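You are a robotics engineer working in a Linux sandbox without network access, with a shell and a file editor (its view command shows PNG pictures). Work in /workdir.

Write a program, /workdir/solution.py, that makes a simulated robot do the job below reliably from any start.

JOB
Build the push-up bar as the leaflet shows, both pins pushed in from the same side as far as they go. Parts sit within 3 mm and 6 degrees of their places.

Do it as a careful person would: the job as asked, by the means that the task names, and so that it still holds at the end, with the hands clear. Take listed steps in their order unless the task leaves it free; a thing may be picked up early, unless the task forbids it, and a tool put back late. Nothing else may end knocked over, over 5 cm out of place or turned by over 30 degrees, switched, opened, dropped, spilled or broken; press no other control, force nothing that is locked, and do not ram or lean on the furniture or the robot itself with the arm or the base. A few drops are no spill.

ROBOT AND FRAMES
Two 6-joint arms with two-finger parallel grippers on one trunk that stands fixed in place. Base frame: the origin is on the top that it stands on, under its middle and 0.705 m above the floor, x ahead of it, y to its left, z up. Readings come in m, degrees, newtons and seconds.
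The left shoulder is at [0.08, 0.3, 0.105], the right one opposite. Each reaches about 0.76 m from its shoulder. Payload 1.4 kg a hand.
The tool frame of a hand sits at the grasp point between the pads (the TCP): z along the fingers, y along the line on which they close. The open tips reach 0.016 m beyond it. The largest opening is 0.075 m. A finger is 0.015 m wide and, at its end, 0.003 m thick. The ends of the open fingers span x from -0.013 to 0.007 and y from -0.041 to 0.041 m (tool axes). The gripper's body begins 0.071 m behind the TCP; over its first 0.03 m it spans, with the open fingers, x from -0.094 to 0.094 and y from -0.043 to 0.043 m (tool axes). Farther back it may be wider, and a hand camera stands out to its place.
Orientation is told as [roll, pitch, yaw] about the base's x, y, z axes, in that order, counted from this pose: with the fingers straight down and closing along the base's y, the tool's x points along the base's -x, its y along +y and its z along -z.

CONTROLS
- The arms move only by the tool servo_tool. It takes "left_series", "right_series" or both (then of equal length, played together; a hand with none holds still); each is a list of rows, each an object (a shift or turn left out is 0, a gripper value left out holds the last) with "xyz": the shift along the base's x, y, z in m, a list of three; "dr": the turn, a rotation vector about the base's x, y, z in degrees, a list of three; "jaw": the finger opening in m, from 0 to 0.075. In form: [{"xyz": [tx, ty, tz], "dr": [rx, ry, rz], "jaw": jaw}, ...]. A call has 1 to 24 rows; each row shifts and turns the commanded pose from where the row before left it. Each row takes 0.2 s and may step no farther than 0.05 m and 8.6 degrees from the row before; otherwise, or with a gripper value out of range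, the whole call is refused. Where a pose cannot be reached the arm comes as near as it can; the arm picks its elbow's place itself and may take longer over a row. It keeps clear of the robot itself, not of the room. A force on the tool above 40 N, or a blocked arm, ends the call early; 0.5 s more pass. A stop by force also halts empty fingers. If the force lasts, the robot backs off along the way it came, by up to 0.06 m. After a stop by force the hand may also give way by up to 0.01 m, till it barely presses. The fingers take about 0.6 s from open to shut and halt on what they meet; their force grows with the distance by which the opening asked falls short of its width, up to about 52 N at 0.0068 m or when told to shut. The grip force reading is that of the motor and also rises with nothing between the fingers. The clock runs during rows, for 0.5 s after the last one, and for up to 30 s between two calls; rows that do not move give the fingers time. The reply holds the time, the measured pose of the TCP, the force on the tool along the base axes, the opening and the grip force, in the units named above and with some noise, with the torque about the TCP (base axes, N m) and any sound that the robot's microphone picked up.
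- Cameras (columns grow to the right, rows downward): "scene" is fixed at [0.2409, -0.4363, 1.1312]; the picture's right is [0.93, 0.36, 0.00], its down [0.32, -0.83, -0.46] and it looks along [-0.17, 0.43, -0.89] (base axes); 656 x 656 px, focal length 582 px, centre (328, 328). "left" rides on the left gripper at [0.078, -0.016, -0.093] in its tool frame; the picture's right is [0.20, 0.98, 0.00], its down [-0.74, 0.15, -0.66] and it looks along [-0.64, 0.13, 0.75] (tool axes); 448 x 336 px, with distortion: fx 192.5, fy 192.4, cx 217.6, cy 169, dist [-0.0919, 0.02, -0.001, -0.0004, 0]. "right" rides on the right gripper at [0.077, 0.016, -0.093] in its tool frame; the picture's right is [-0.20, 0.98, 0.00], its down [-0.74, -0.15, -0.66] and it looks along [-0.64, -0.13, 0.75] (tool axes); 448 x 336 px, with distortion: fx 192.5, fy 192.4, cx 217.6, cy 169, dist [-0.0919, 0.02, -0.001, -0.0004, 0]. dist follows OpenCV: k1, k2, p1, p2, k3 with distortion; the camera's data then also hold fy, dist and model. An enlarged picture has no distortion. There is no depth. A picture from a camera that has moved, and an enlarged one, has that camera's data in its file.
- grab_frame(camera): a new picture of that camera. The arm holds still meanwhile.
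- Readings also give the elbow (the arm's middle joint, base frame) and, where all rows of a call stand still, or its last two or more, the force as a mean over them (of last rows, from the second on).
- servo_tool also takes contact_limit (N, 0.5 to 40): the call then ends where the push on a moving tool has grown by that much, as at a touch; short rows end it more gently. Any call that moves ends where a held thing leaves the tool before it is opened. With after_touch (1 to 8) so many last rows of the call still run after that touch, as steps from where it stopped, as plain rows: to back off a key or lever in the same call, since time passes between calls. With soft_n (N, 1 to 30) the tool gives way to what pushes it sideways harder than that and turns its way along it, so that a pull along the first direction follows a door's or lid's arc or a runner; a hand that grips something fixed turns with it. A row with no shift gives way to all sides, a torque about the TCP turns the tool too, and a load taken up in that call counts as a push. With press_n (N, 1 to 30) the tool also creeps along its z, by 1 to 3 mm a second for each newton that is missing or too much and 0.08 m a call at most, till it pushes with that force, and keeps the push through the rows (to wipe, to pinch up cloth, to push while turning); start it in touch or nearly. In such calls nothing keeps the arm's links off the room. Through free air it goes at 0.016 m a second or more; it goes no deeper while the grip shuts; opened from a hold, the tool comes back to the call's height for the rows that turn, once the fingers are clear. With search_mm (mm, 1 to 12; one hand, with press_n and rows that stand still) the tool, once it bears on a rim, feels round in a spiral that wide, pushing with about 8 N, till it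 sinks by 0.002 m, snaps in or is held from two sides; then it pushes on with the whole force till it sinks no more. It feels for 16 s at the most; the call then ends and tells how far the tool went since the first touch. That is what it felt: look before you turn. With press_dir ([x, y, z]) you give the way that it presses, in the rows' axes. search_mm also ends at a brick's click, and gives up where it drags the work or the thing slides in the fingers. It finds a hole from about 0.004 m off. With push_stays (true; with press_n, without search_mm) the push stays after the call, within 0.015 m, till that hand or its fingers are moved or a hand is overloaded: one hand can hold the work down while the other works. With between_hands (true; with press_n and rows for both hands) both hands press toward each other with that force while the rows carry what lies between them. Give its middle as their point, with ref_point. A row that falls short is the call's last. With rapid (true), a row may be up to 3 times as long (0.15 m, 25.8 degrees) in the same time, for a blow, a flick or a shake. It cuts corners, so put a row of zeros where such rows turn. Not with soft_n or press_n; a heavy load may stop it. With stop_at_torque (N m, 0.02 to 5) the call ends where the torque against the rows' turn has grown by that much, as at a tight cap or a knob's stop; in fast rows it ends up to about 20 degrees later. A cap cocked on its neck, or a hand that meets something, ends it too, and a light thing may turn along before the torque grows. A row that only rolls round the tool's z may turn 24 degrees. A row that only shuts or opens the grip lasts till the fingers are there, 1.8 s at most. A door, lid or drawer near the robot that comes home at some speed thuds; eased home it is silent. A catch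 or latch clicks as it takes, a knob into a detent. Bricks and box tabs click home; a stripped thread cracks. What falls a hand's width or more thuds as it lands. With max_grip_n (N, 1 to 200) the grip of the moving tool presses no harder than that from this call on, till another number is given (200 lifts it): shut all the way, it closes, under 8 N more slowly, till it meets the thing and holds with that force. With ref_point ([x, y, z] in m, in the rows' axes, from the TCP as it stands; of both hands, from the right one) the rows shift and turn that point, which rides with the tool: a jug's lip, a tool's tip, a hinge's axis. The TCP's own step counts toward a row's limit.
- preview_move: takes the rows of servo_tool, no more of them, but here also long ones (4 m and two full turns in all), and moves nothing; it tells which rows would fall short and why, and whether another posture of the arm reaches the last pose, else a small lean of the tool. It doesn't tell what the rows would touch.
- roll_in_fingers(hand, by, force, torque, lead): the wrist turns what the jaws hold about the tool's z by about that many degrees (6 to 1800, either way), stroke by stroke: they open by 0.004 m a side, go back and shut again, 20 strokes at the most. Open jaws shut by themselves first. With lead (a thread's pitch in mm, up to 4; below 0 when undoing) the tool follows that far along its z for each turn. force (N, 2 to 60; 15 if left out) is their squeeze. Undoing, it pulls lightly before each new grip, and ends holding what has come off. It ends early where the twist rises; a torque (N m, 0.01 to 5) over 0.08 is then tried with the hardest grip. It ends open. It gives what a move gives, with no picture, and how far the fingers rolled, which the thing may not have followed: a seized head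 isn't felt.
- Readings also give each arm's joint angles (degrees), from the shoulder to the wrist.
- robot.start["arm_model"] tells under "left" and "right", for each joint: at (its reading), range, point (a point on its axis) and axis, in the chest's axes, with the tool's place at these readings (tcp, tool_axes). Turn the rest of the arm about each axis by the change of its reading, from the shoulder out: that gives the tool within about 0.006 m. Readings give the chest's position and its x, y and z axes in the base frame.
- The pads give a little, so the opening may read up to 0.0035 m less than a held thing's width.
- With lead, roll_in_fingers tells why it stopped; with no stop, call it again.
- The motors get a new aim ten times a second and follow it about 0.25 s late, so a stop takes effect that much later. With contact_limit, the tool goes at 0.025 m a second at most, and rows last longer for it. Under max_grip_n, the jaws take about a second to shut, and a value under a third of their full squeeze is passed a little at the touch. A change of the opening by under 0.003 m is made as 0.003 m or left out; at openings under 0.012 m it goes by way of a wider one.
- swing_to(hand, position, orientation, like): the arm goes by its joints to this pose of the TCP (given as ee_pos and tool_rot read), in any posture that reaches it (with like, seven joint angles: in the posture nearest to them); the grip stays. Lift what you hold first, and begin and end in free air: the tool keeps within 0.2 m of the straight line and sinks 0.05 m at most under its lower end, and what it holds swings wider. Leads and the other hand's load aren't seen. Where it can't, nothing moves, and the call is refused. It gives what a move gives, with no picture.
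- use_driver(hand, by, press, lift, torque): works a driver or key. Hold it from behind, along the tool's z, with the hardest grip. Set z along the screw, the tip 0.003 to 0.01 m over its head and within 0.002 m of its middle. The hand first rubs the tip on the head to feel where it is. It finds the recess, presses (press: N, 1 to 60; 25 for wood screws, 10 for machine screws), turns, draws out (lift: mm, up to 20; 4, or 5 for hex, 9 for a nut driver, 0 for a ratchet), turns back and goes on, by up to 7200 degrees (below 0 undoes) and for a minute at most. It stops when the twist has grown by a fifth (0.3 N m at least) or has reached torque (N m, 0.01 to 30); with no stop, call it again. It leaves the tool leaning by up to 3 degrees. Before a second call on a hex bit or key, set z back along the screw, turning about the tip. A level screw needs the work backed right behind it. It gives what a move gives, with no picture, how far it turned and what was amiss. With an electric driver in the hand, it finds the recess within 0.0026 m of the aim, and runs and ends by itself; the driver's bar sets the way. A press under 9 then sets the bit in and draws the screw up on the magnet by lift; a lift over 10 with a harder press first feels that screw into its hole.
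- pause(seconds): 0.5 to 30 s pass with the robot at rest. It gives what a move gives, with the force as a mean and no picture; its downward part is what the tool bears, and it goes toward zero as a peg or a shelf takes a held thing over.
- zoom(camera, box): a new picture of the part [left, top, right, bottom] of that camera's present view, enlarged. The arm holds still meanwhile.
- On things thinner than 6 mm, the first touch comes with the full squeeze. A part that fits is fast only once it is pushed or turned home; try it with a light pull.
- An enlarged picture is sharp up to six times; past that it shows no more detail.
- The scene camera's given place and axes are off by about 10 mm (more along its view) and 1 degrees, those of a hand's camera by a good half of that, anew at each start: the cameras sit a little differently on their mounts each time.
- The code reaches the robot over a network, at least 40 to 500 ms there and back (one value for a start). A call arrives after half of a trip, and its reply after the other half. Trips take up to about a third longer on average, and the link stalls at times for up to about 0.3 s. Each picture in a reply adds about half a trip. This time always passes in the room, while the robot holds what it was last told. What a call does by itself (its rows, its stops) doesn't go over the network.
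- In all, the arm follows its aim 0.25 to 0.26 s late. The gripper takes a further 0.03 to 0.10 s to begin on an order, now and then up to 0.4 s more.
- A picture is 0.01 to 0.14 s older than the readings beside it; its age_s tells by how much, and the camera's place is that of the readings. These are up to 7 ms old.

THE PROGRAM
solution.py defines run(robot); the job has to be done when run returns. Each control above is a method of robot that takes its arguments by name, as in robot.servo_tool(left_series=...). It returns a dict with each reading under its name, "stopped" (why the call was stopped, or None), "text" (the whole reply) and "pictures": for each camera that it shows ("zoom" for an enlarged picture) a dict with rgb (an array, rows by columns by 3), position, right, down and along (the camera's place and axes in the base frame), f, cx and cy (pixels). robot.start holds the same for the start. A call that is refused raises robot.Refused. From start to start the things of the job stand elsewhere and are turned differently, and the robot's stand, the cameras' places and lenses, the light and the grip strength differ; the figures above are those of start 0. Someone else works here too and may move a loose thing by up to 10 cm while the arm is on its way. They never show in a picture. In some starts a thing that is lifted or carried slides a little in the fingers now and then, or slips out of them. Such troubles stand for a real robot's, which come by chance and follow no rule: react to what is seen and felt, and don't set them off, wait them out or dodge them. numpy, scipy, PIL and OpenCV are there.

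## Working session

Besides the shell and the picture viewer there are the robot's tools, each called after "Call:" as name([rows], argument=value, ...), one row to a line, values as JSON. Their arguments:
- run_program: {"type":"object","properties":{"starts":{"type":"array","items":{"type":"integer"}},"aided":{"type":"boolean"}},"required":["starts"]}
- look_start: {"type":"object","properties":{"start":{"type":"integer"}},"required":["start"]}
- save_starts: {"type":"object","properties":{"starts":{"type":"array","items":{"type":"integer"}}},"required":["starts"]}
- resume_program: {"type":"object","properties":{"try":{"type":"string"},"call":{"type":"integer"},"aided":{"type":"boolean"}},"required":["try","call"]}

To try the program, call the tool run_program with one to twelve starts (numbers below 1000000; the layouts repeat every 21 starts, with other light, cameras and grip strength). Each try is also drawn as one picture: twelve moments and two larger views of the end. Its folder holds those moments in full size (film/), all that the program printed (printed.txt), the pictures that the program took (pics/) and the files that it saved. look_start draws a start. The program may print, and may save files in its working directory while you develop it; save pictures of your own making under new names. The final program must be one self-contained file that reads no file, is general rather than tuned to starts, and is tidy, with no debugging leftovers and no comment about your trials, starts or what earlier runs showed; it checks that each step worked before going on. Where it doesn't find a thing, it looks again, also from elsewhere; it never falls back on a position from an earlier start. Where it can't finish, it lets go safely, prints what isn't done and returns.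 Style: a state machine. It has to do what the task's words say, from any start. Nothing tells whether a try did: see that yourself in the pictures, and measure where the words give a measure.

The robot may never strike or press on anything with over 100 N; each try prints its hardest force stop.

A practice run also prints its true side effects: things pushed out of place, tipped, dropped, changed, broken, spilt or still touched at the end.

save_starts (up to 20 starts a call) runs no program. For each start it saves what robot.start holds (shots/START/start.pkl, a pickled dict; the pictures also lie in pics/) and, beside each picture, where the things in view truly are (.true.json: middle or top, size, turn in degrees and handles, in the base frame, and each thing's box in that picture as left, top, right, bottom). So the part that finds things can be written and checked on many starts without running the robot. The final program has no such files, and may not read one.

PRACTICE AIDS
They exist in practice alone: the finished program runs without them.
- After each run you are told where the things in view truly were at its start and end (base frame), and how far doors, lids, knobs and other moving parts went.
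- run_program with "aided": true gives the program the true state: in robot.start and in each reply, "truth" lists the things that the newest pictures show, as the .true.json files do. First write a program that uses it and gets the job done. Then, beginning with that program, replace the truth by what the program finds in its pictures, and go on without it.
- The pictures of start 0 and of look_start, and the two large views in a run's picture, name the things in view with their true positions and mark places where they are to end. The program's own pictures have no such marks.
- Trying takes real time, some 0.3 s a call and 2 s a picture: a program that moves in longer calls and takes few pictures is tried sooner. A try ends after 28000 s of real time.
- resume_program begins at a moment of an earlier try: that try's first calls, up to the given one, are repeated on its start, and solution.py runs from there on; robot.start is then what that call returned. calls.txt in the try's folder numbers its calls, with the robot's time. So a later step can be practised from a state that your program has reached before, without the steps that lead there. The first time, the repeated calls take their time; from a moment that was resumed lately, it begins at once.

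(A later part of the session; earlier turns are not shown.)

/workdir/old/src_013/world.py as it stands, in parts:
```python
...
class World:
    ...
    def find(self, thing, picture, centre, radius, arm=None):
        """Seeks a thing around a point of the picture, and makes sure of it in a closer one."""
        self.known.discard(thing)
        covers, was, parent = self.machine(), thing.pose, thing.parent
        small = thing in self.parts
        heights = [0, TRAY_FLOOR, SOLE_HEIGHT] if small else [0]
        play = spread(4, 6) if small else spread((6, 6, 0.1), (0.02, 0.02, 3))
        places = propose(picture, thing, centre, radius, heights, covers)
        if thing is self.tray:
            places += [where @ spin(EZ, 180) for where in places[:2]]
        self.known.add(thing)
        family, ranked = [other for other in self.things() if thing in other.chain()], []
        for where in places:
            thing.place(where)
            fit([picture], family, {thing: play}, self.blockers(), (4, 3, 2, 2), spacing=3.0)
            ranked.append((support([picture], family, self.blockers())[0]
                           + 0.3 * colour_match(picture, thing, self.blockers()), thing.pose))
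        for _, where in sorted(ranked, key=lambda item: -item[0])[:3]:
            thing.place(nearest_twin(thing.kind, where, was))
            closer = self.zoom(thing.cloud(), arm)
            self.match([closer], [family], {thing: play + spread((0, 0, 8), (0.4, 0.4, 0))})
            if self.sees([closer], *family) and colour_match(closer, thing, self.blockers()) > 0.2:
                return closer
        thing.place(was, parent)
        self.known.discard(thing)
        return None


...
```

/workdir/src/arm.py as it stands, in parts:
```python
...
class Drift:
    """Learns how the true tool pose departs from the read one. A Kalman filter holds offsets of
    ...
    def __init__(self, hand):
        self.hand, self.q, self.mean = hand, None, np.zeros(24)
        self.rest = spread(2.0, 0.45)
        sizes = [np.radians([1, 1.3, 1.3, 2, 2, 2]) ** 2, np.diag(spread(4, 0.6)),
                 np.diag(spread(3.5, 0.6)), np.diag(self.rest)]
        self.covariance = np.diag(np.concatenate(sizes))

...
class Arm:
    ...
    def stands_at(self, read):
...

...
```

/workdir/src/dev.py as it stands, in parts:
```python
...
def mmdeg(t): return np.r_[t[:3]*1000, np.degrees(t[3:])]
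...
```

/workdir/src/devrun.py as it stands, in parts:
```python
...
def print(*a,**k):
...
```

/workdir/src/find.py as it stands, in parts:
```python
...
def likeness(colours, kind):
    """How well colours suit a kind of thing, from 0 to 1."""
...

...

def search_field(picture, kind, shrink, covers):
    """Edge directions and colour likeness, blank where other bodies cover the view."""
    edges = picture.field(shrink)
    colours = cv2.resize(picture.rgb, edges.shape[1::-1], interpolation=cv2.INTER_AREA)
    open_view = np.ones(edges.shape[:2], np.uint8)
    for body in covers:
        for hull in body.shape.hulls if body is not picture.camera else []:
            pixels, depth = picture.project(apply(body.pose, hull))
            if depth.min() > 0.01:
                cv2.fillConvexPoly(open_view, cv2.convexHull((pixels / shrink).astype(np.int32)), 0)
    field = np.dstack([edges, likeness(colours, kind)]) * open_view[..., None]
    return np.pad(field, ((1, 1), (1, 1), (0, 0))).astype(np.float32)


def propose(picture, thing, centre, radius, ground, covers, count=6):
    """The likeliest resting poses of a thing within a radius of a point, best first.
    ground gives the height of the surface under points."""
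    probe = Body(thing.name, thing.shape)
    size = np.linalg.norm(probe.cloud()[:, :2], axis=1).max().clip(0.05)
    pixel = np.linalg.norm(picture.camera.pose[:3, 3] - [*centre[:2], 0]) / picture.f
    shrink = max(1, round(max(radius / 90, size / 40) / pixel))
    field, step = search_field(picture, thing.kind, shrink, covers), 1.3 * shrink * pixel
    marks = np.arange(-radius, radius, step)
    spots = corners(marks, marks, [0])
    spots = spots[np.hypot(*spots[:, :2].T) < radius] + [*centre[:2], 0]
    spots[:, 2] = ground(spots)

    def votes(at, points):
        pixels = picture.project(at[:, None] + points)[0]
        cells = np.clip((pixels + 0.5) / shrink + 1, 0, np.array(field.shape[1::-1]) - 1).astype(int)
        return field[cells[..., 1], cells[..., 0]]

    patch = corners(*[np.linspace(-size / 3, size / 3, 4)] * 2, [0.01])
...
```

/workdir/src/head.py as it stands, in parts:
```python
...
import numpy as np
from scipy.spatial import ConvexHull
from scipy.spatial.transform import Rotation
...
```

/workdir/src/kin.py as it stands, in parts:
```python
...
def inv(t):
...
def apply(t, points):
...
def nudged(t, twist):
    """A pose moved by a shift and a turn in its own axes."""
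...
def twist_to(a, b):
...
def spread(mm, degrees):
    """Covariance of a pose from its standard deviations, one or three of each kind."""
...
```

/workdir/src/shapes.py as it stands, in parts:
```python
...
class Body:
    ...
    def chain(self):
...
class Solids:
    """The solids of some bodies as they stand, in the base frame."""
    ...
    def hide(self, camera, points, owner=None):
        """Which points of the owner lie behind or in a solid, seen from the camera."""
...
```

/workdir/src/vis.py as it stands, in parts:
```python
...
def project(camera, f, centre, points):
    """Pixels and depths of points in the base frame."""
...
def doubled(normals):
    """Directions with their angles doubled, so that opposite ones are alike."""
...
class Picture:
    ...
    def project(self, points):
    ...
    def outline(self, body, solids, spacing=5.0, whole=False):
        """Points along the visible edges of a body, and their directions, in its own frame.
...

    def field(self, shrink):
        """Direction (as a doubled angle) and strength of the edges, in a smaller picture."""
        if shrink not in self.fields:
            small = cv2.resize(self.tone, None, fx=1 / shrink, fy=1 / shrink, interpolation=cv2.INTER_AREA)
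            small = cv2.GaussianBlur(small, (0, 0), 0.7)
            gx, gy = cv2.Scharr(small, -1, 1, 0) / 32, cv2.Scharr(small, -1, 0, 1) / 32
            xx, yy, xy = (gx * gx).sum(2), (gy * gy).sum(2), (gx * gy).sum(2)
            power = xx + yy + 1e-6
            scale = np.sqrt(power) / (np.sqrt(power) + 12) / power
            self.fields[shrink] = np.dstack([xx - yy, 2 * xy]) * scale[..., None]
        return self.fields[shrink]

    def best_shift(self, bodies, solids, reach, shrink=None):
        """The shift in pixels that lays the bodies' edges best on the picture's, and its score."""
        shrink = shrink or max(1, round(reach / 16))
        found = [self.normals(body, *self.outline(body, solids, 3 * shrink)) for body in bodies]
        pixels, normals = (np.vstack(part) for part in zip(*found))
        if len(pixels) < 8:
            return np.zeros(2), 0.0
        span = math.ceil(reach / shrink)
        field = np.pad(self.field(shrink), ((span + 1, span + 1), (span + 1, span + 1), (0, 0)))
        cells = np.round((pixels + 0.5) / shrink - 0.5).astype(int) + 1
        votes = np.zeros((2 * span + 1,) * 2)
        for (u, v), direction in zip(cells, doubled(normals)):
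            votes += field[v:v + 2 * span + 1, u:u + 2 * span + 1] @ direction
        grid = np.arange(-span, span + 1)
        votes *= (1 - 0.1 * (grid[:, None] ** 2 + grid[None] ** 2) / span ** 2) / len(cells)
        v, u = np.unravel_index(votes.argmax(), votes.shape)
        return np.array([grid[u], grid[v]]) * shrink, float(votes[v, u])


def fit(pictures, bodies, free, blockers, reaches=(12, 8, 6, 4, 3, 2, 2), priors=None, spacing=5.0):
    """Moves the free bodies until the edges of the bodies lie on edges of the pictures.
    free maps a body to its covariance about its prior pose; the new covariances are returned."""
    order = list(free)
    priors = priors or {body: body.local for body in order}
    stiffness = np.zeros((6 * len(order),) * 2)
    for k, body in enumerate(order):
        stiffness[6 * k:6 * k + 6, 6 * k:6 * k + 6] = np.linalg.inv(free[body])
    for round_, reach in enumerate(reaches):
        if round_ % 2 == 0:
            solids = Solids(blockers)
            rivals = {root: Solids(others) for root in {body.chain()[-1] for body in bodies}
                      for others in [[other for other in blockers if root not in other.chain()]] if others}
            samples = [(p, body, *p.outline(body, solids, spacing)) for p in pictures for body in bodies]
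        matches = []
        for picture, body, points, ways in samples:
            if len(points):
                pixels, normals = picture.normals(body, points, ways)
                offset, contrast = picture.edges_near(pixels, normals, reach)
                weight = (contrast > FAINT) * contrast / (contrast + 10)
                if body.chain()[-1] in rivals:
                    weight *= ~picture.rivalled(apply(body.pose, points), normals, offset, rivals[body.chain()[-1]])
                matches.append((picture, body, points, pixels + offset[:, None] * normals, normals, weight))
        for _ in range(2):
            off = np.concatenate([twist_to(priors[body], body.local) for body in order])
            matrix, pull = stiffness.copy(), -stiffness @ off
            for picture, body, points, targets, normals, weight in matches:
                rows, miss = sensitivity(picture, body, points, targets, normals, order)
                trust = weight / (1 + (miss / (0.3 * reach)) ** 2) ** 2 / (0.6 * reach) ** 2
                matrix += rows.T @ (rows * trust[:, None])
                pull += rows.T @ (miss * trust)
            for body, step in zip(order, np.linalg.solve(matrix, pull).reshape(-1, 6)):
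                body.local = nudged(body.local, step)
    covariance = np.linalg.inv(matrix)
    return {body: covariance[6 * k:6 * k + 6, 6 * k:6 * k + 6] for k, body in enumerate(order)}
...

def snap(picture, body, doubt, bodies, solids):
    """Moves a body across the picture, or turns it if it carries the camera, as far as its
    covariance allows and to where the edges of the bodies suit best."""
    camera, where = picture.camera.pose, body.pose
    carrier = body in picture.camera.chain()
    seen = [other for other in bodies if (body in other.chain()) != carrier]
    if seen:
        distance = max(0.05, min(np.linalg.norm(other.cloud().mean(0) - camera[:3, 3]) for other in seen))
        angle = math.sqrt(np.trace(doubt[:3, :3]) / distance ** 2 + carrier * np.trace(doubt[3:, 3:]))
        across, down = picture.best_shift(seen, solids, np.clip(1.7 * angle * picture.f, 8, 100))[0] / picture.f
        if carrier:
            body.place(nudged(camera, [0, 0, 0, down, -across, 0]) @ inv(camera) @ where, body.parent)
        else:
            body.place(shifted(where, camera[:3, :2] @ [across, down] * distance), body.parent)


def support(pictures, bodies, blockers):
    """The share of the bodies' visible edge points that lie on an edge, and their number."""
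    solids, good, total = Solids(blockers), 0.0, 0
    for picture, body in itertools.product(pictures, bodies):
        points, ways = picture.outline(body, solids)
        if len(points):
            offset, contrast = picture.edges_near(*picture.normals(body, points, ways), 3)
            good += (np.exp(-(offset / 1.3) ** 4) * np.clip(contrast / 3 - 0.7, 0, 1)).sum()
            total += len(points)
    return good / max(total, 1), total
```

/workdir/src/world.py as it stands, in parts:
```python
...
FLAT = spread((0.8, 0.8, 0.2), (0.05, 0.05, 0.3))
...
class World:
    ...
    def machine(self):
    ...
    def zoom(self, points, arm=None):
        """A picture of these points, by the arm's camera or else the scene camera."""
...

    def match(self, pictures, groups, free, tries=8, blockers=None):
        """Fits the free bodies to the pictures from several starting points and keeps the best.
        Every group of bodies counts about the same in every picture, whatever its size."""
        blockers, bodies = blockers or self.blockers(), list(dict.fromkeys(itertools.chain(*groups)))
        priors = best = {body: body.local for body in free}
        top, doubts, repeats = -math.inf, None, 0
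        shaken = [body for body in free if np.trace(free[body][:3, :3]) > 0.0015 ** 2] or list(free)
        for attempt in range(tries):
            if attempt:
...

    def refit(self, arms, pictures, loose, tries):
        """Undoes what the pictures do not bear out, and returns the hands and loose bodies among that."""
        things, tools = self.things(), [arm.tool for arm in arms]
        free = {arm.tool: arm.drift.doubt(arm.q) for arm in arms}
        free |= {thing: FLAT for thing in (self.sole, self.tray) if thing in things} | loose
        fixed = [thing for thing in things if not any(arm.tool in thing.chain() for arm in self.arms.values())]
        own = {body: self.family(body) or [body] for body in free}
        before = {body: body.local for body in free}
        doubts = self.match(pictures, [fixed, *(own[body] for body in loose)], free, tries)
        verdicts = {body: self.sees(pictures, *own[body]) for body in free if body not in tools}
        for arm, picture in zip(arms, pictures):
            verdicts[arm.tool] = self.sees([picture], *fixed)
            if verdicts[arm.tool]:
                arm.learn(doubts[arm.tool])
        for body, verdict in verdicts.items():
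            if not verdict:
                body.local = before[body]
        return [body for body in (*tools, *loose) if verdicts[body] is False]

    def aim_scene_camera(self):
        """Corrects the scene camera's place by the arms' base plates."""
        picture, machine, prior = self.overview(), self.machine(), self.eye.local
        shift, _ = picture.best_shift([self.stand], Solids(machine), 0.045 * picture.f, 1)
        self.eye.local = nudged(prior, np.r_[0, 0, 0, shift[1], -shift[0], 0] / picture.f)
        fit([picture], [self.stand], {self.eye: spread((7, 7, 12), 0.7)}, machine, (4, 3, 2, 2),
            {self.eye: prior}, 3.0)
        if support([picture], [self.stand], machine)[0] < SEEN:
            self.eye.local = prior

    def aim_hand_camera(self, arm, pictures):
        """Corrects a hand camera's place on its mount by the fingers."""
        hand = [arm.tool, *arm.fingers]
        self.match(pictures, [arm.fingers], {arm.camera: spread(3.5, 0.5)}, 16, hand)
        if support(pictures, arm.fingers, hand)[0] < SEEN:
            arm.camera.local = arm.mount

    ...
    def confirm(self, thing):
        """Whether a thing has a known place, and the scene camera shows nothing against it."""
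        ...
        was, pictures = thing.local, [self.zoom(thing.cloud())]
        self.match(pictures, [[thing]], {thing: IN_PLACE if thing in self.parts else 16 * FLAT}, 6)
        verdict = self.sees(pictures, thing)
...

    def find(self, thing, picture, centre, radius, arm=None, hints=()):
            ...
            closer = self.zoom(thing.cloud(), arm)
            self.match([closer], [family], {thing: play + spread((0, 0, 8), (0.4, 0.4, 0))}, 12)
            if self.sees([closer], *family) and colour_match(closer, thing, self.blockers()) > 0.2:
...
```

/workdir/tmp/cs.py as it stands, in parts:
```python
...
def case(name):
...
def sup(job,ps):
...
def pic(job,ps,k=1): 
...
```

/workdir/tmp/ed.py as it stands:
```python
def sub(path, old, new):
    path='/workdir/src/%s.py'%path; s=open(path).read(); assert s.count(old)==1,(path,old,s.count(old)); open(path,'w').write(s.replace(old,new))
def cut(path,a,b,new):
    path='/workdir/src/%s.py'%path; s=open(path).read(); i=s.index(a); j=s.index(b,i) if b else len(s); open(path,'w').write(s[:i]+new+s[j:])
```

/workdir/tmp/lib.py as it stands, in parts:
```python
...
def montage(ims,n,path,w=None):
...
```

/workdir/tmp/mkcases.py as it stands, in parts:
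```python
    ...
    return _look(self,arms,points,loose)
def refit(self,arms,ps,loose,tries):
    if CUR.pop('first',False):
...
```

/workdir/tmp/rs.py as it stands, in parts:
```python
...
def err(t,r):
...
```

View /workdir/tmp/g.jpg

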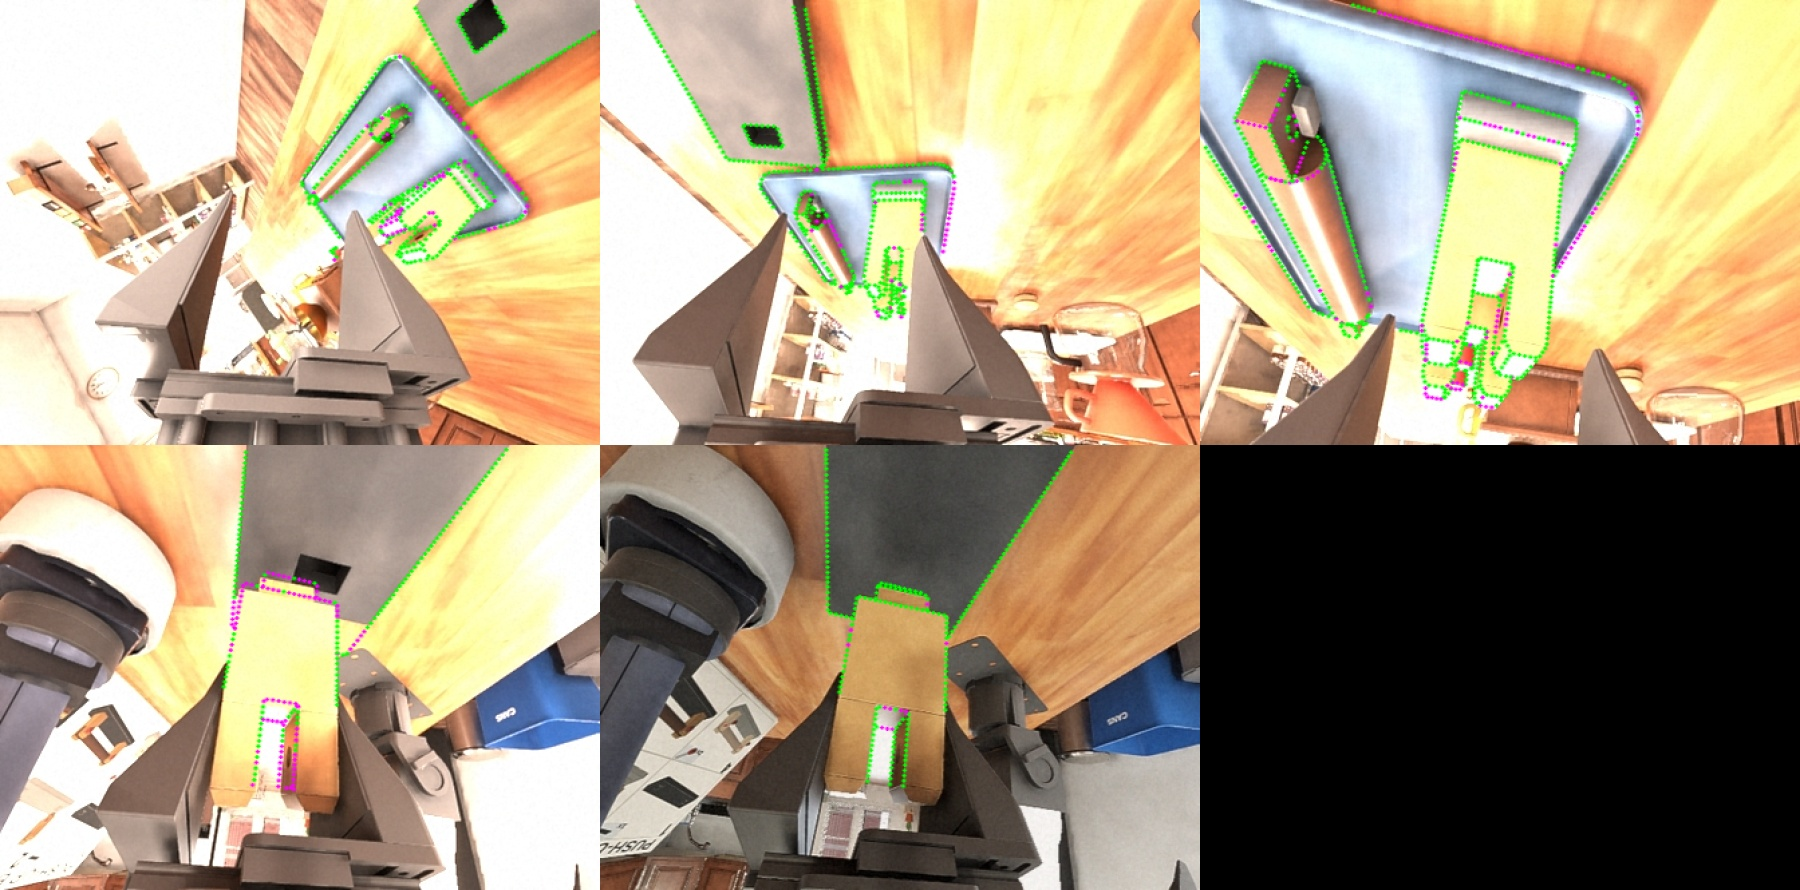

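```bash
cd /workdir; cat > tmp/e.py <<'E'
exec(open('/workdir/tmp/ed.py').read())
cut('vis','    def field(self, shrink):','def fit(', '''    def field(self, shrink):
        """Direction (as a doubled angle) and strength of the edges, in a smaller picture."""
        if shrink not in self.fields:
            small = cv2.resize(self.tone, None, fx=1 / shrink, fy=1 / shrink, interpolation=cv2.INTER_AREA)
            small = cv2.GaussianBlur(small, (0, 0), 0.7)
            gx, gy = cv2.Scharr(small, -1, 1, 0) / 32, cv2.Scharr(small, -1, 0, 1) / 32
            xx, yy, xy = (gx * gx).sum(2), (gy * gy).sum(2), (gx * gy).sum(2)
            power = xx + yy + 1e-6
            scale = np.sqrt(power) / (np.sqrt(power) + 12) / power
            self.fields[shrink] = np.dstack([xx - yy, 2 * xy]) * scale[..., None]
        return self.fields[shrink]

    def reader(self, field, shrink, covers):
        """A function that reads a shrunk field at pixels; blank outside it and behind the covers."""
        open_view = np.ones(field.shape[:2], np.uint8)
        for body in covers:
            for hull in body.shape.hulls if body is not self.camera else []:
                pixels, depth = self.project(apply(body.pose, hull))
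                if depth.min() > 0.01:
                    cv2.fillConvexPoly(open_view, cv2.convexHull((pixels / shrink).astype(np.int32)), 0)
        field = np.pad(field * open_view[..., None], ((1, 1), (1, 1), (0, 0))).astype(np.float32)

        def read(pixels):
            cells = np.clip((pixels + 0.5) / shrink + 1, 0, np.array(field.shape[1::-1]) - 1).astype(int)
            return field[cells[..., 1], cells[..., 0]]

        return read


def strain(twist, doubt):
    """The squared length of twists, counted in standard deviations."""
    return (twist @ np.linalg.inv(doubt) * twist).sum(-1)


def explore(pictures, groups, body, doubt, blockers, chance):
    """Moves a body, within a covariance, to where the edges of the groups of bodies suit the pictures
    best. A swarm of guesses is thinned out and scattered anew over ever finer pictures."""
    where, views, shrinks = body.pose, [], (6, 6, 4, 4, 3, 3, 2, 2, 1.5, 1.5)
    for picture in pictures:
        carrier = body in picture.camera.chain()
        covers = [other for other in blockers if carrier and body in other.chain()]
        solids, samples = Solids([other for other in blockers if other not in covers]), []
        for group in groups:
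            rows = [np.zeros((0, 5))]
            for other in [other for other in group if (body in other.chain()) != carrier]:
                points, ways = picture.outline(other, solids, whole=True)
                pixels, normals = picture.normals(other, points, ways)
                near = (np.abs(pixels - picture.size / 2) < 0.6 * picture.size).all(1)
                rows.append(np.c_[apply(inv(where) @ other.pose, points), doubled(normals)][near])
            rows = chance.permutation(np.vstack(rows))[:150]
            samples.append(np.c_[rows[:, :3], rows[:, 3:] / (len(rows) + 30)])
        samples = np.vstack(samples)
        if len(samples) > 8:
            readers = {shrink: picture.reader(picture.field(shrink), shrink, covers) for shrink in set(shrinks)}
            views.append((picture, carrier, samples[:, :3], samples[:, 3:], readers))
    swarm = chance.multivariate_normal(np.zeros(6), doubt, 4000)
    for shrink in shrinks if views else []:
        score, shifts = -0.006 * np.sqrt(strain(swarm, doubt)), swarm[:, None, :3]
        turns = Rotation.from_rotvec(swarm[:, 3:]).as_matrix()
        for picture, carrier, points, directions, readers in views:
            moved = (points - shifts) @ turns if carrier else points @ turns.transpose(0, 2, 1) + shifts
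            score += np.einsum("spc,pc->s", readers[shrink](picture.project(apply(where, moved))[0]), directions)
        best = swarm[np.argsort(-score)[:100]]
        a, b, c = best[chance.integers(len(best), size=(3, 1200))]
        swarm = np.vstack([best, a + 0.6 * (b - c)])
    if views:
        body.local = nudged(body.local, swarm[0])


''')
sub('vis','reaches=(12, 8, 6, 4, 3, 2, 2), priors=None','reaches=(6, 4, 3, 3, 2, 2), priors=None')
sub('vis','''    free maps a body to its covariance about its prior pose; the new covariances are returned."""''','''    free maps a body to its covariance about its prior pose, which gives way to clear evidence.
    The new covariances are returned."""''')
sub('vis','''    stiffness = np.zeros((6 * len(order),) * 2)
    for k, body in enumerate(order):
        stiffness[6 * k:6 * k + 6, 6 * k:6 * k + 6] = np.linalg.inv(free[body])
''','')
sub('vis','''            off = np.concatenate([twist_to(priors[body], body.local) for body in order])
            matrix, pull = stiffness.copy(), -stiffness @ off
''','''            offs = [twist_to(priors[body], body.local) for body in order]
            matrix = block_diag(*(np.linalg.inv(free[body]) / (1 + strain(off, free[body]) / 15)
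                                  for body, off in zip(order, offs)))
            pull = -matrix @ np.concatenate(offs)
''')
sub('head','from scipy.spatial import ConvexHull','from scipy.linalg import block_diag\nfrom scipy.spatial import ConvexHull')
cut('vis','def snap(','def support(','')
cut('find','def search_field(','def propose(','')
sub('find','''    field, step = search_field(picture, thing.kind, shrink, covers), 1.3 * shrink * pixel
''','''    edges, step = picture.field(shrink), 1.3 * shrink * pixel
    colours = cv2.resize(picture.rgb, edges.shape[1::-1], interpolation=cv2.INTER_AREA)
    read = picture.reader(np.dstack([edges, likeness(colours, thing.kind)]), shrink, covers)
''')
sub('find','''        pixels = picture.project(at[:, None] + points)[0]
        cells = np.clip((pixels + 0.5) / shrink + 1, 0, np.array(field.shape[1::-1]) - 1).astype(int)
        return field[cells[..., 1], cells[..., 0]]
''','''        return read(picture.project(at[:, None] + points)[0])
''')
cut('world','    def match(','    def refit(','''    def match(self, pictures, groups, free, widths=(0, 1.5, 1.5, 2.5), blockers=None):
        """Fits the free bodies to the pictures and returns their covariances. While the fit is not
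        convincing it starts anew from searches that are so many standard deviations wide.
        Every group of bodies counts about the same in every picture, whatever its size."""
        blockers, bodies = blockers or self.blockers(), list(dict.fromkeys(itertools.chain(*groups)))
        priors = best = {body: body.local for body in free}
        top, doubts, repeats = -math.inf, None, 0
        roving = [body for body in free if np.trace(free[body][:3, :3]) > 0.0015 ** 2 or body.name == "tool"]
        for width in widths:
            for body in free:
                body.local = priors[body]
            for body in (roving or free) if width else []:
                own = [picture for picture in pictures if body in picture.camera.chain()]
                explore(own or pictures, groups, body, width ** 2 * free[body], blockers, self.chance)
            found = fit(pictures, bodies, free, blockers, priors=priors, spacing=6.0)
            shares, counts = np.array([support([picture], group, blockers)
                                       for picture in pictures for group in groups]).T
            score = (shares - 0.4) @ (counts / (counts + 30)) - sum(
                0.02 * math.log(1 + strain(twist_to(priors[body], body.local), free[body]) / 15) for body in free)
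            repeats = 0 if score > top + 0.04 else repeats + (score > top - 0.04)
            if score > top:
                top, doubts, best = score, found, {body: body.local for body in free}
                worst = shares[counts > 10].min(initial=1.0)
            if worst > 0.9 - 0.12 * min(repeats, 2):
                break
        for body in free:
            body.local = best[body]
        return doubts

    def look(self, arms, points, loose):
        """Takes pictures of the points and fits the hands, the sole, the tray and the loose bodies.
        Returns what could not be fitted."""
        pictures = [self.zoom(points, arm) for arm in arms]
        if Solids(self.machine()).hide(self.eye, points).mean() < 0.75:
            pictures.append(self.zoom(points))
        return self.refit(arms, pictures, loose, (0, 1.5, 2, 1.5, 3, 2, 4, 3, 4, 5))

''')
sub('world','def refit(self, arms, pictures, loose, tries):','def refit(self, arms, pictures, loose, widths):')
sub('world','free, tries)\n        verdicts','free, widths)\n        verdicts')
cut('world','        shift, _ = picture.best_shift','        if support([picture], [self.stand]','''        self.match([picture], [[self.stand]], {self.eye: spread((7, 7, 12), 0.7)}, (1.5,) * 4, machine)
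''')
sub('world','spread(3.5, 0.5)}, 16, hand)','spread((3.5, 3.5, 7), 0.5)}, (1.5,) * 4, hand)')
sub('world','else 16 * FLAT}, 6)','else 16 * FLAT})')
sub('world','spread((0, 0, 8), (0.4, 0.4, 0))}, 12)','spread((0, 0, 8), (0.4, 0.4, 0))})')
sub('arm','np.radians([1, 1.3, 1.3, 2, 2, 2])','np.radians([1.3, 1.6, 1.6, 2.6, 2.6, 2.6])')
E
python tmp/e.py
cat > tmp/c3.py <<'E'
exec(open('/workdir/tmp/cs.py').read())
ims=[]
for nm in ['016_start3_022','016_start3_025','016_start3_028','016_start3_050','016_start3_110','016_start5_032','016_start5_045']:
  for k in range(4):
    job,arms,ps,loose,state,r=case(nm); w=job.world; a=arms[0]; w.chance=np.random.default_rng(k)
    if 'start3' in nm: a.drift=Drift(a.hand); a.stands_at(a.read)
    t0=time.process_time(); m=w.refit(arms,ps,loose,(0, 1.5, 2, 1.5, 3, 2, 4, 3, 4, 5))
    print(nm,sup(job,ps),mmdeg(twist_to(a.read,a.tool.local)).round(1),[b.name for b in m],(err(job.part,r)-err(w.sole,r)).round(1),'%.1fs'%(time.process_time()-t0))
  ims.append(pic(job,ps[:1]))
montage(ims[3:],2,'tmp/g.jpg',800)
E
python tmp/c3.py
```

```text
016_start3_022  [l s98/57 t76/125 u65/99 u78/19 g79/72 soc99/19] [s s98/222 t84/366 u92/54 u90/125 g85/198 p91/32 p91/33 soc100/28] [ -0.3 -17.3 -24.1   5.7  -1.3  -7.4] [] [ 0.1  0.9 -0.6] 1.3s
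016_start3_022  [l s98/57 t76/125 u65/99 u78/19 g80/72 soc99/19] [s s98/222 t84/366 u92/54 u90/125 g85/198 p91/32 p91/33 soc100/28] [ -0.3 -17.3 -24.2   5.7  -1.3  -7.4] [] [ 0.1  0.9 -0.6] 1.3s
016_start3_022  [l s97/58 t77/125 u64/99 u78/19 g80/72 soc99/19] [s s98/222 t84/366 u92/54 u90/125 g85/198 p91/32 p91/33 soc100/28] [ -0.3 -17.5 -24.2   5.7  -1.3  -7.4] [] [ 0.1  0.9 -0.6] 1.3s
016_start3_022  [l s97/58 t74/125 u66/99 u78/19 g81/72 soc99/19] [s s98/222 t84/366 u92/54 u90/125 g85/198 p91/32 p91/33 soc100/28] [ -0.4 -17.2 -24.1   5.7  -1.3  -7.4] [] [ 0.1  0.9 -0.6] 1.2s
016_start3_025  [l s99/107 t81/89 u81/63 u88/24 g79/60 soc100/17] [s s98/222 t85/339 u95/75 u92/171 g84/198 p94/32 p91/33 soc100/28] [  7.  -16.8  -9.5   5.2  -5.6  -5.7] [] [ 0.1  0.9 -0.6] 0.9s
016_start3_025  [l s99/109 t82/90 u82/63 u87/25 g79/60 soc100/17] [s s98/222 t85/339 u95/75 u92/171 g84/198 p91/32 p91/33 soc100/28] [  7.2 -16.8  -9.4   5.3  -5.7  -5.7] [] [ 0.1  0.9 -0.6] 1.0s
016_start3_025  [l s99/109 t83/90 u81/63 u87/25 g79/60 soc100/17] [s s98/222 t85/339 u96/75 u92/171 g85/198 p94/32 p91/33 soc100/28] [  7.2 -16.8  -9.4   5.3  -5.7  -5.7] [] [ 0.1  0.9 -0.6] 0.9s
016_start3_025  [l s99/108 t83/90 u82/63 u88/25 g79/60 soc100/17] [s s97/222 t85/339 u95/75 u92/171 g84/198 p91/32 p91/33 soc100/28] [  7.2 -16.8  -9.4   5.2  -5.7  -5.7] [] [ 0.1  0.9 -0.6] 1.0s
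016_start3_028  [l t67/173 u84/176 u67/56 g79/158 p82/13] [s s98/98 t65/316 u100/59 u92/115 g67/195 soc100/26] [  7.7 -10.1 -11.5   6.3  -4.6  -6.8] [] [ 0.2  1.4 -0.8] 3.3s
016_start3_028  [l t64/173 u84/179 u79/60 g80/156 p80/13] [s s98/98 t65/317 u99/58 u93/113 g66/195 soc100/26] [  6.8 -11.  -11.7   5.8  -4.2  -6.8] [] [0.1 0.6 0.1] 3.0s
016_start3_028  [l t66/173 u84/177 u67/56 g79/158 p82/12] [s s98/98 t65/316 u100/59 u92/115 g68/195 soc100/26] [  7.7 -10.2 -11.6   6.2  -4.6  -6.8] [] [ 0.2  1.4 -0.8] 3.1s
016_start3_028  [l t65/171 u85/179 u82/63 g81/156 p81/12 p66/9] [s s98/98 t65/316 u99/58 u93/114 g66/195 soc100/26] [  7.1 -11.1 -11.8   5.8  -4.3  -6.8] [] [ 0.1  0.7 -0.1] 2.9s
016_start3_050  [l s72/86 u84/105 soc70/23] [-14.3   9.9  -2.3  -2.4  -2.2  -0.1] [] [11.1  3.   6.3] 1.4s
016_start3_050  [l s72/85 u84/105 soc69/23] [-14.2   9.9  -2.4  -2.4  -2.3  -0. ] [] [11.2  3.1  6.3] 1.4s
016_start3_050  [l s72/85 u84/105 soc69/23] [-14.2   9.9  -2.4  -2.4  -2.3  -0. ] [] [11.2  3.1  6.3] 1.5s
016_start3_050  [l s73/85 u84/105 soc70/23] [-14.3   9.8  -2.4  -2.4  -2.2  -0. ] [] [11.1  3.2  6.3] 1.5s
016_start3_110  [l s91/72 u92/85] [ 9.4  9.4 -9.7 -2.8  2.4 -2.7] [] [34.3 16.3  2.5] 0.5s
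016_start3_110  [l s92/71 u92/84] [ 9.3  9.4 -9.7 -2.8  2.4 -2.7] [] [34.3 16.2  2.5] 0.5s
016_start3_110  [l s91/72 u92/85] [ 9.3  9.4 -9.7 -2.8  2.4 -2.7] [] [34.3 16.2  2.5] 0.5s
016_start3_110  [l s91/72 u92/84] [ 9.3  9.4 -9.7 -2.8  2.4 -2.7] [] [34.3 16.2  2.5] 0.6s
016_start5_032  [l s100/73 u96/100 soc94/10] [31.  -9.4 -3.9  2.6  5.3 -2.5] [] [-1.2  0.7  1. ] 0.5s
016_start5_032  [l s99/71 u96/100 soc94/10] [31.  -9.4 -3.9  2.6  5.3 -2.5] [] [-1.2  0.7  0.9] 0.5s
016_start5_032  [l s99/71 u96/100 soc94/10] [31.  -9.3 -3.9  2.6  5.3 -2.5] [] [-1.2  0.7  1. ] 0.5s
016_start5_032  [l s99/71 u96/100 soc94/10] [31.  -9.4 -3.9  2.6  5.3 -2.5] [] [-1.2  0.7  0.9] 0.5s
016_start5_045  [l s75/79 u94/149 soc37/23] [14.3 -9.6  5.4  2.4  4.6 -2.2] ['socket'] [-17.9 -10.    0.4] 3.8s
016_start5_045  [l s75/79 u94/149 soc37/23] [14.3 -9.6  5.4  2.4  4.6 -2.2] ['socket'] [-17.9 -10.    0.4] 3.9s
016_start5_045  [l s75/78 u94/149 soc35/23] [14.3 -9.6  5.4  2.4  4.6 -2.2] ['socket'] [-17.9 -10.    0.4] 3.9s
016_start5_045  [l s76/78 u94/149 soc37/23] [14.3 -9.5  5.4  2.4  4.6 -2.2] ['socket'] [-17.9 -10.    0.4] 3.9s
```

```bash
cd /workdir; cat > tmp/c4.py <<'E'
exec(open('/workdir/tmp/cs.py').read())
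ims=[]
for nm in ['016_start3_050','016_start3_052','016_start3_090','016_start3_106']:
    job,arms,ps,loose,state,r=case(nm); w=job.world; a=arms[0]
    a.drift=Drift(a.hand); a.stands_at(a.read)
    m=w.refit(arms,ps,loose,(0, 1.5, 2, 1.5, 3, 2, 4, 3, 4, 5))
    print(nm,a.q,sup(job,ps),mmdeg(twist_to(a.read,a.tool.local)).round(1),[b.name for b in m],(err(job.part,r)-err(w.sole,r)).round(1), mmdeg(twist_to(np.eye(4),a.hold.local)))
    ims.append(pic(job,ps[:1],3)[:600,300:1100])
montage(ims,2,'tmp/g.jpg',800)
E
python tmp/c4.py
```

```text
016_start3_050 [ 75.42  23.65  79.49  75.31  64.6  -73.83]  [l s72/84 u84/105 soc70/23] [-14.2   9.8  -2.6  -2.4  -2.2  -0.1] [] [11.2  3.2  6.5] [-0.66  0.25 -2.22  0.59 -1.91 -0.82]
016_start3_052 [ 75.52  23.31  83.05  69.21  66.38 -73.66]  [l s72/79 u92/104 soc90/15] [-15.9   8.9  -2.4  -2.   -2.7  -0.4] [] [10.7  3.5  7.4] [-0.55  0.22 -2.98  0.89 -1.71 -1.01]
016_start3_090 [ 73.94  23.36  80.13  75.72  64.41 -76.14]  [l s77/77 u94/105 soc84/16] [-12.5   9.6  -3.6  -2.5  -2.5   0.3] [] [13.1  4.5  7.7] [-0.54 -0.01 -3.77  0.76 -1.11 -1.09]
016_start3_106 [ 72.82  25.16  80.33  71.63  62.64 -77.21]  [l s90/67 u91/102] [ 9.2  9.8 -8.6 -2.8  2.2 -2.6] [] [35.1 16.3  3.7] [-0.16 -0.08 -4.17  0.63 -1.36 -1.07]
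```

View /workdir/tmp/g.jpg

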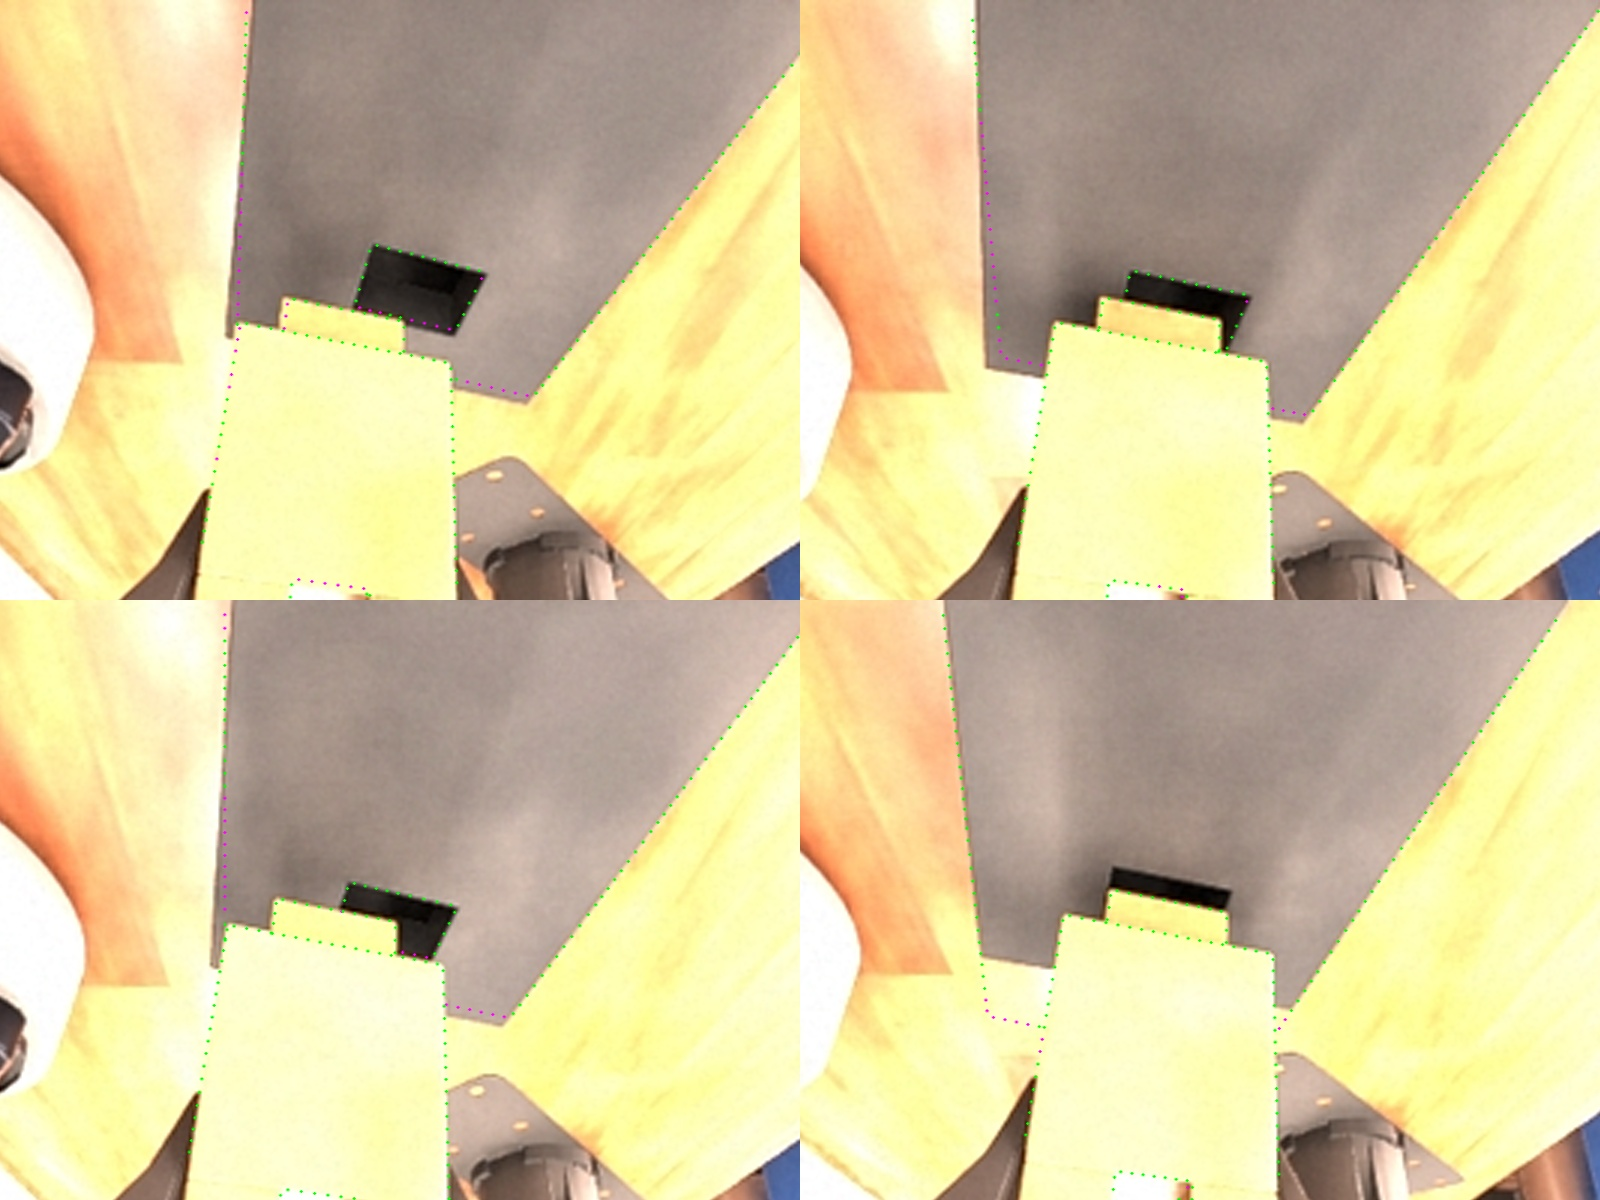

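```bash
cd /workdir; cat > tmp/c5.py <<'E'
exec(open('/workdir/tmp/cs.py').read())
ims=[]
for nm in ['016_start3_050','016_start3_052','016_start3_090','016_start3_106']:
    job,arms,ps,loose,state,r=case(nm); w=job.world; a=arms[0]
    a.drift=Drift(a.hand); a.stands_at(a.read)
    a.tool.local=nudged(a.read,np.r_[-14e-3,9.8e-3,-2.6e-3,np.radians([-2.4,-2.2,0])])
    for k in range(4):
        fit(ps,[w.sole,job.part],{a.tool:spread(50,10),a.hold:job.play},w.blockers(),(12,8,6,4,3,2,2) if k==0 else (6,4,3,2),spacing=4)
        print(nm,sup(job,ps),mmdeg(twist_to(a.read,a.tool.local)).round(1),(err(job.part,r)-err(w.sole,r)).round(1), mmdeg(twist_to(np.eye(4),a.hold.local)))
    ims.append(pic(job,ps[:1],3)[:600,300:1100])
montage(ims,2,'tmp/g.jpg',800)
E
python tmp/c5.py
```

```text
016_start3_050  [l s100/84 u85/105 soc99/20] [-21.8   6.4   8.4  -7.    2.7  -1.4] [ 0.5  0.9 -0.2] [-0.56  0.24 -2.26  0.58 -2.03 -0.88]
016_start3_050  [l s100/85 u94/103 soc100/21] [-21.9   6.1   8.8  -7.2   2.7  -1.3] [0.5 1.6 0.6] [-0.59  0.08 -3.44  0.88 -1.46 -1.02]
016_start3_050  [l s100/84 u95/104 soc100/21] [-21.9   6.1   8.9  -7.2   2.7  -1.3] [0.7 1.9 0.8] [-0.45  0.01 -3.79  0.96 -1.5  -1.02]
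016_start3_050  [l s100/85 u96/104 soc100/21] [-21.9   6.1   8.8  -7.2   2.7  -1.3] [0.7 1.9 0.9] [-0.4  -0.01 -3.92  0.97 -1.53 -0.99]
016_start3_052  [l s98/80 u94/104 soc93/15] [-22.8   6.7   7.3  -6.3   2.2  -1.7] [1.9 0.6 1.8] [-0.69  0.2  -3.45  1.01 -1.3  -1.03]
016_start3_052  [l s98/80 u94/104 soc94/15] [-22.8   6.7   7.3  -6.3   2.2  -1.7] [1.9 0.8 1.8] [-0.64  0.18 -3.57  1.06 -1.3  -1.01]
016_start3_052  [l s98/80 u94/104 soc93/15] [-22.8   6.7   7.3  -6.3   2.3  -1.7] [1.9 0.8 1.8] [-0.64  0.18 -3.58  1.07 -1.29 -0.99]
016_start3_052  [l s98/80 u94/104 soc94/15] [-22.8   6.7   7.3  -6.3   2.2  -1.7] [1.9 0.8 1.8] [-0.63  0.17 -3.6   1.06 -1.32 -0.98]
016_start3_090  [l s100/78 u95/105 soc98/14] [-21.3   7.5   7.1  -6.5   2.7  -1.5] [1.8 0.8 1.7] [-0.52  0.01 -3.68  0.74 -1.16 -1.13]
016_start3_090  [l s100/79 u95/105 soc99/14] [-21.4   7.2   7.4  -6.7   2.7  -1.4] [1.6 0.9 1.5] [-0.52  0.02 -3.68  0.73 -1.17 -1.15]
016_start3_090  [l s100/80 u95/105 soc99/14] [-21.4   7.2   7.4  -6.7   2.7  -1.4] [1.5 1.  1.5] [-0.54  0.02 -3.67  0.74 -1.14 -1.16]
016_start3_090  [l s100/80 u95/105 soc98/14] [-21.4   7.3   7.3  -6.6   2.7  -1.5] [1.7 0.9 1.6] [-0.53  0.02 -3.67  0.72 -1.16 -1.17]
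016_start3_106  [l s99/76 u92/102 soc93/13] [-22.3   6.7   9.   -6.1   2.8  -1.2] [2.3 1.4 2.6] [-0.15 -0.07 -4.15  0.66 -1.39 -1.03]
016_start3_106  [l s99/76 u91/102 soc93/13] [-22.3   6.7   9.   -6.1   2.8  -1.2] [2.2 1.3 2.6] [-0.18 -0.05 -4.14  0.65 -1.36 -1.07]
016_start3_106  [l s99/76 u91/102 soc92/13] [-22.3   6.8   9.   -6.1   2.8  -1.2] [2.3 1.3 2.6] [-0.19 -0.05 -4.13  0.63 -1.36 -1.08]
016_start3_106  [l s99/75 u92/102 soc92/13] [-22.3   6.7   9.   -6.1   2.8  -1.2] [2.2 1.3 2.6] [-0.21 -0.05 -4.09  0.64 -1.33 -1.09]
```

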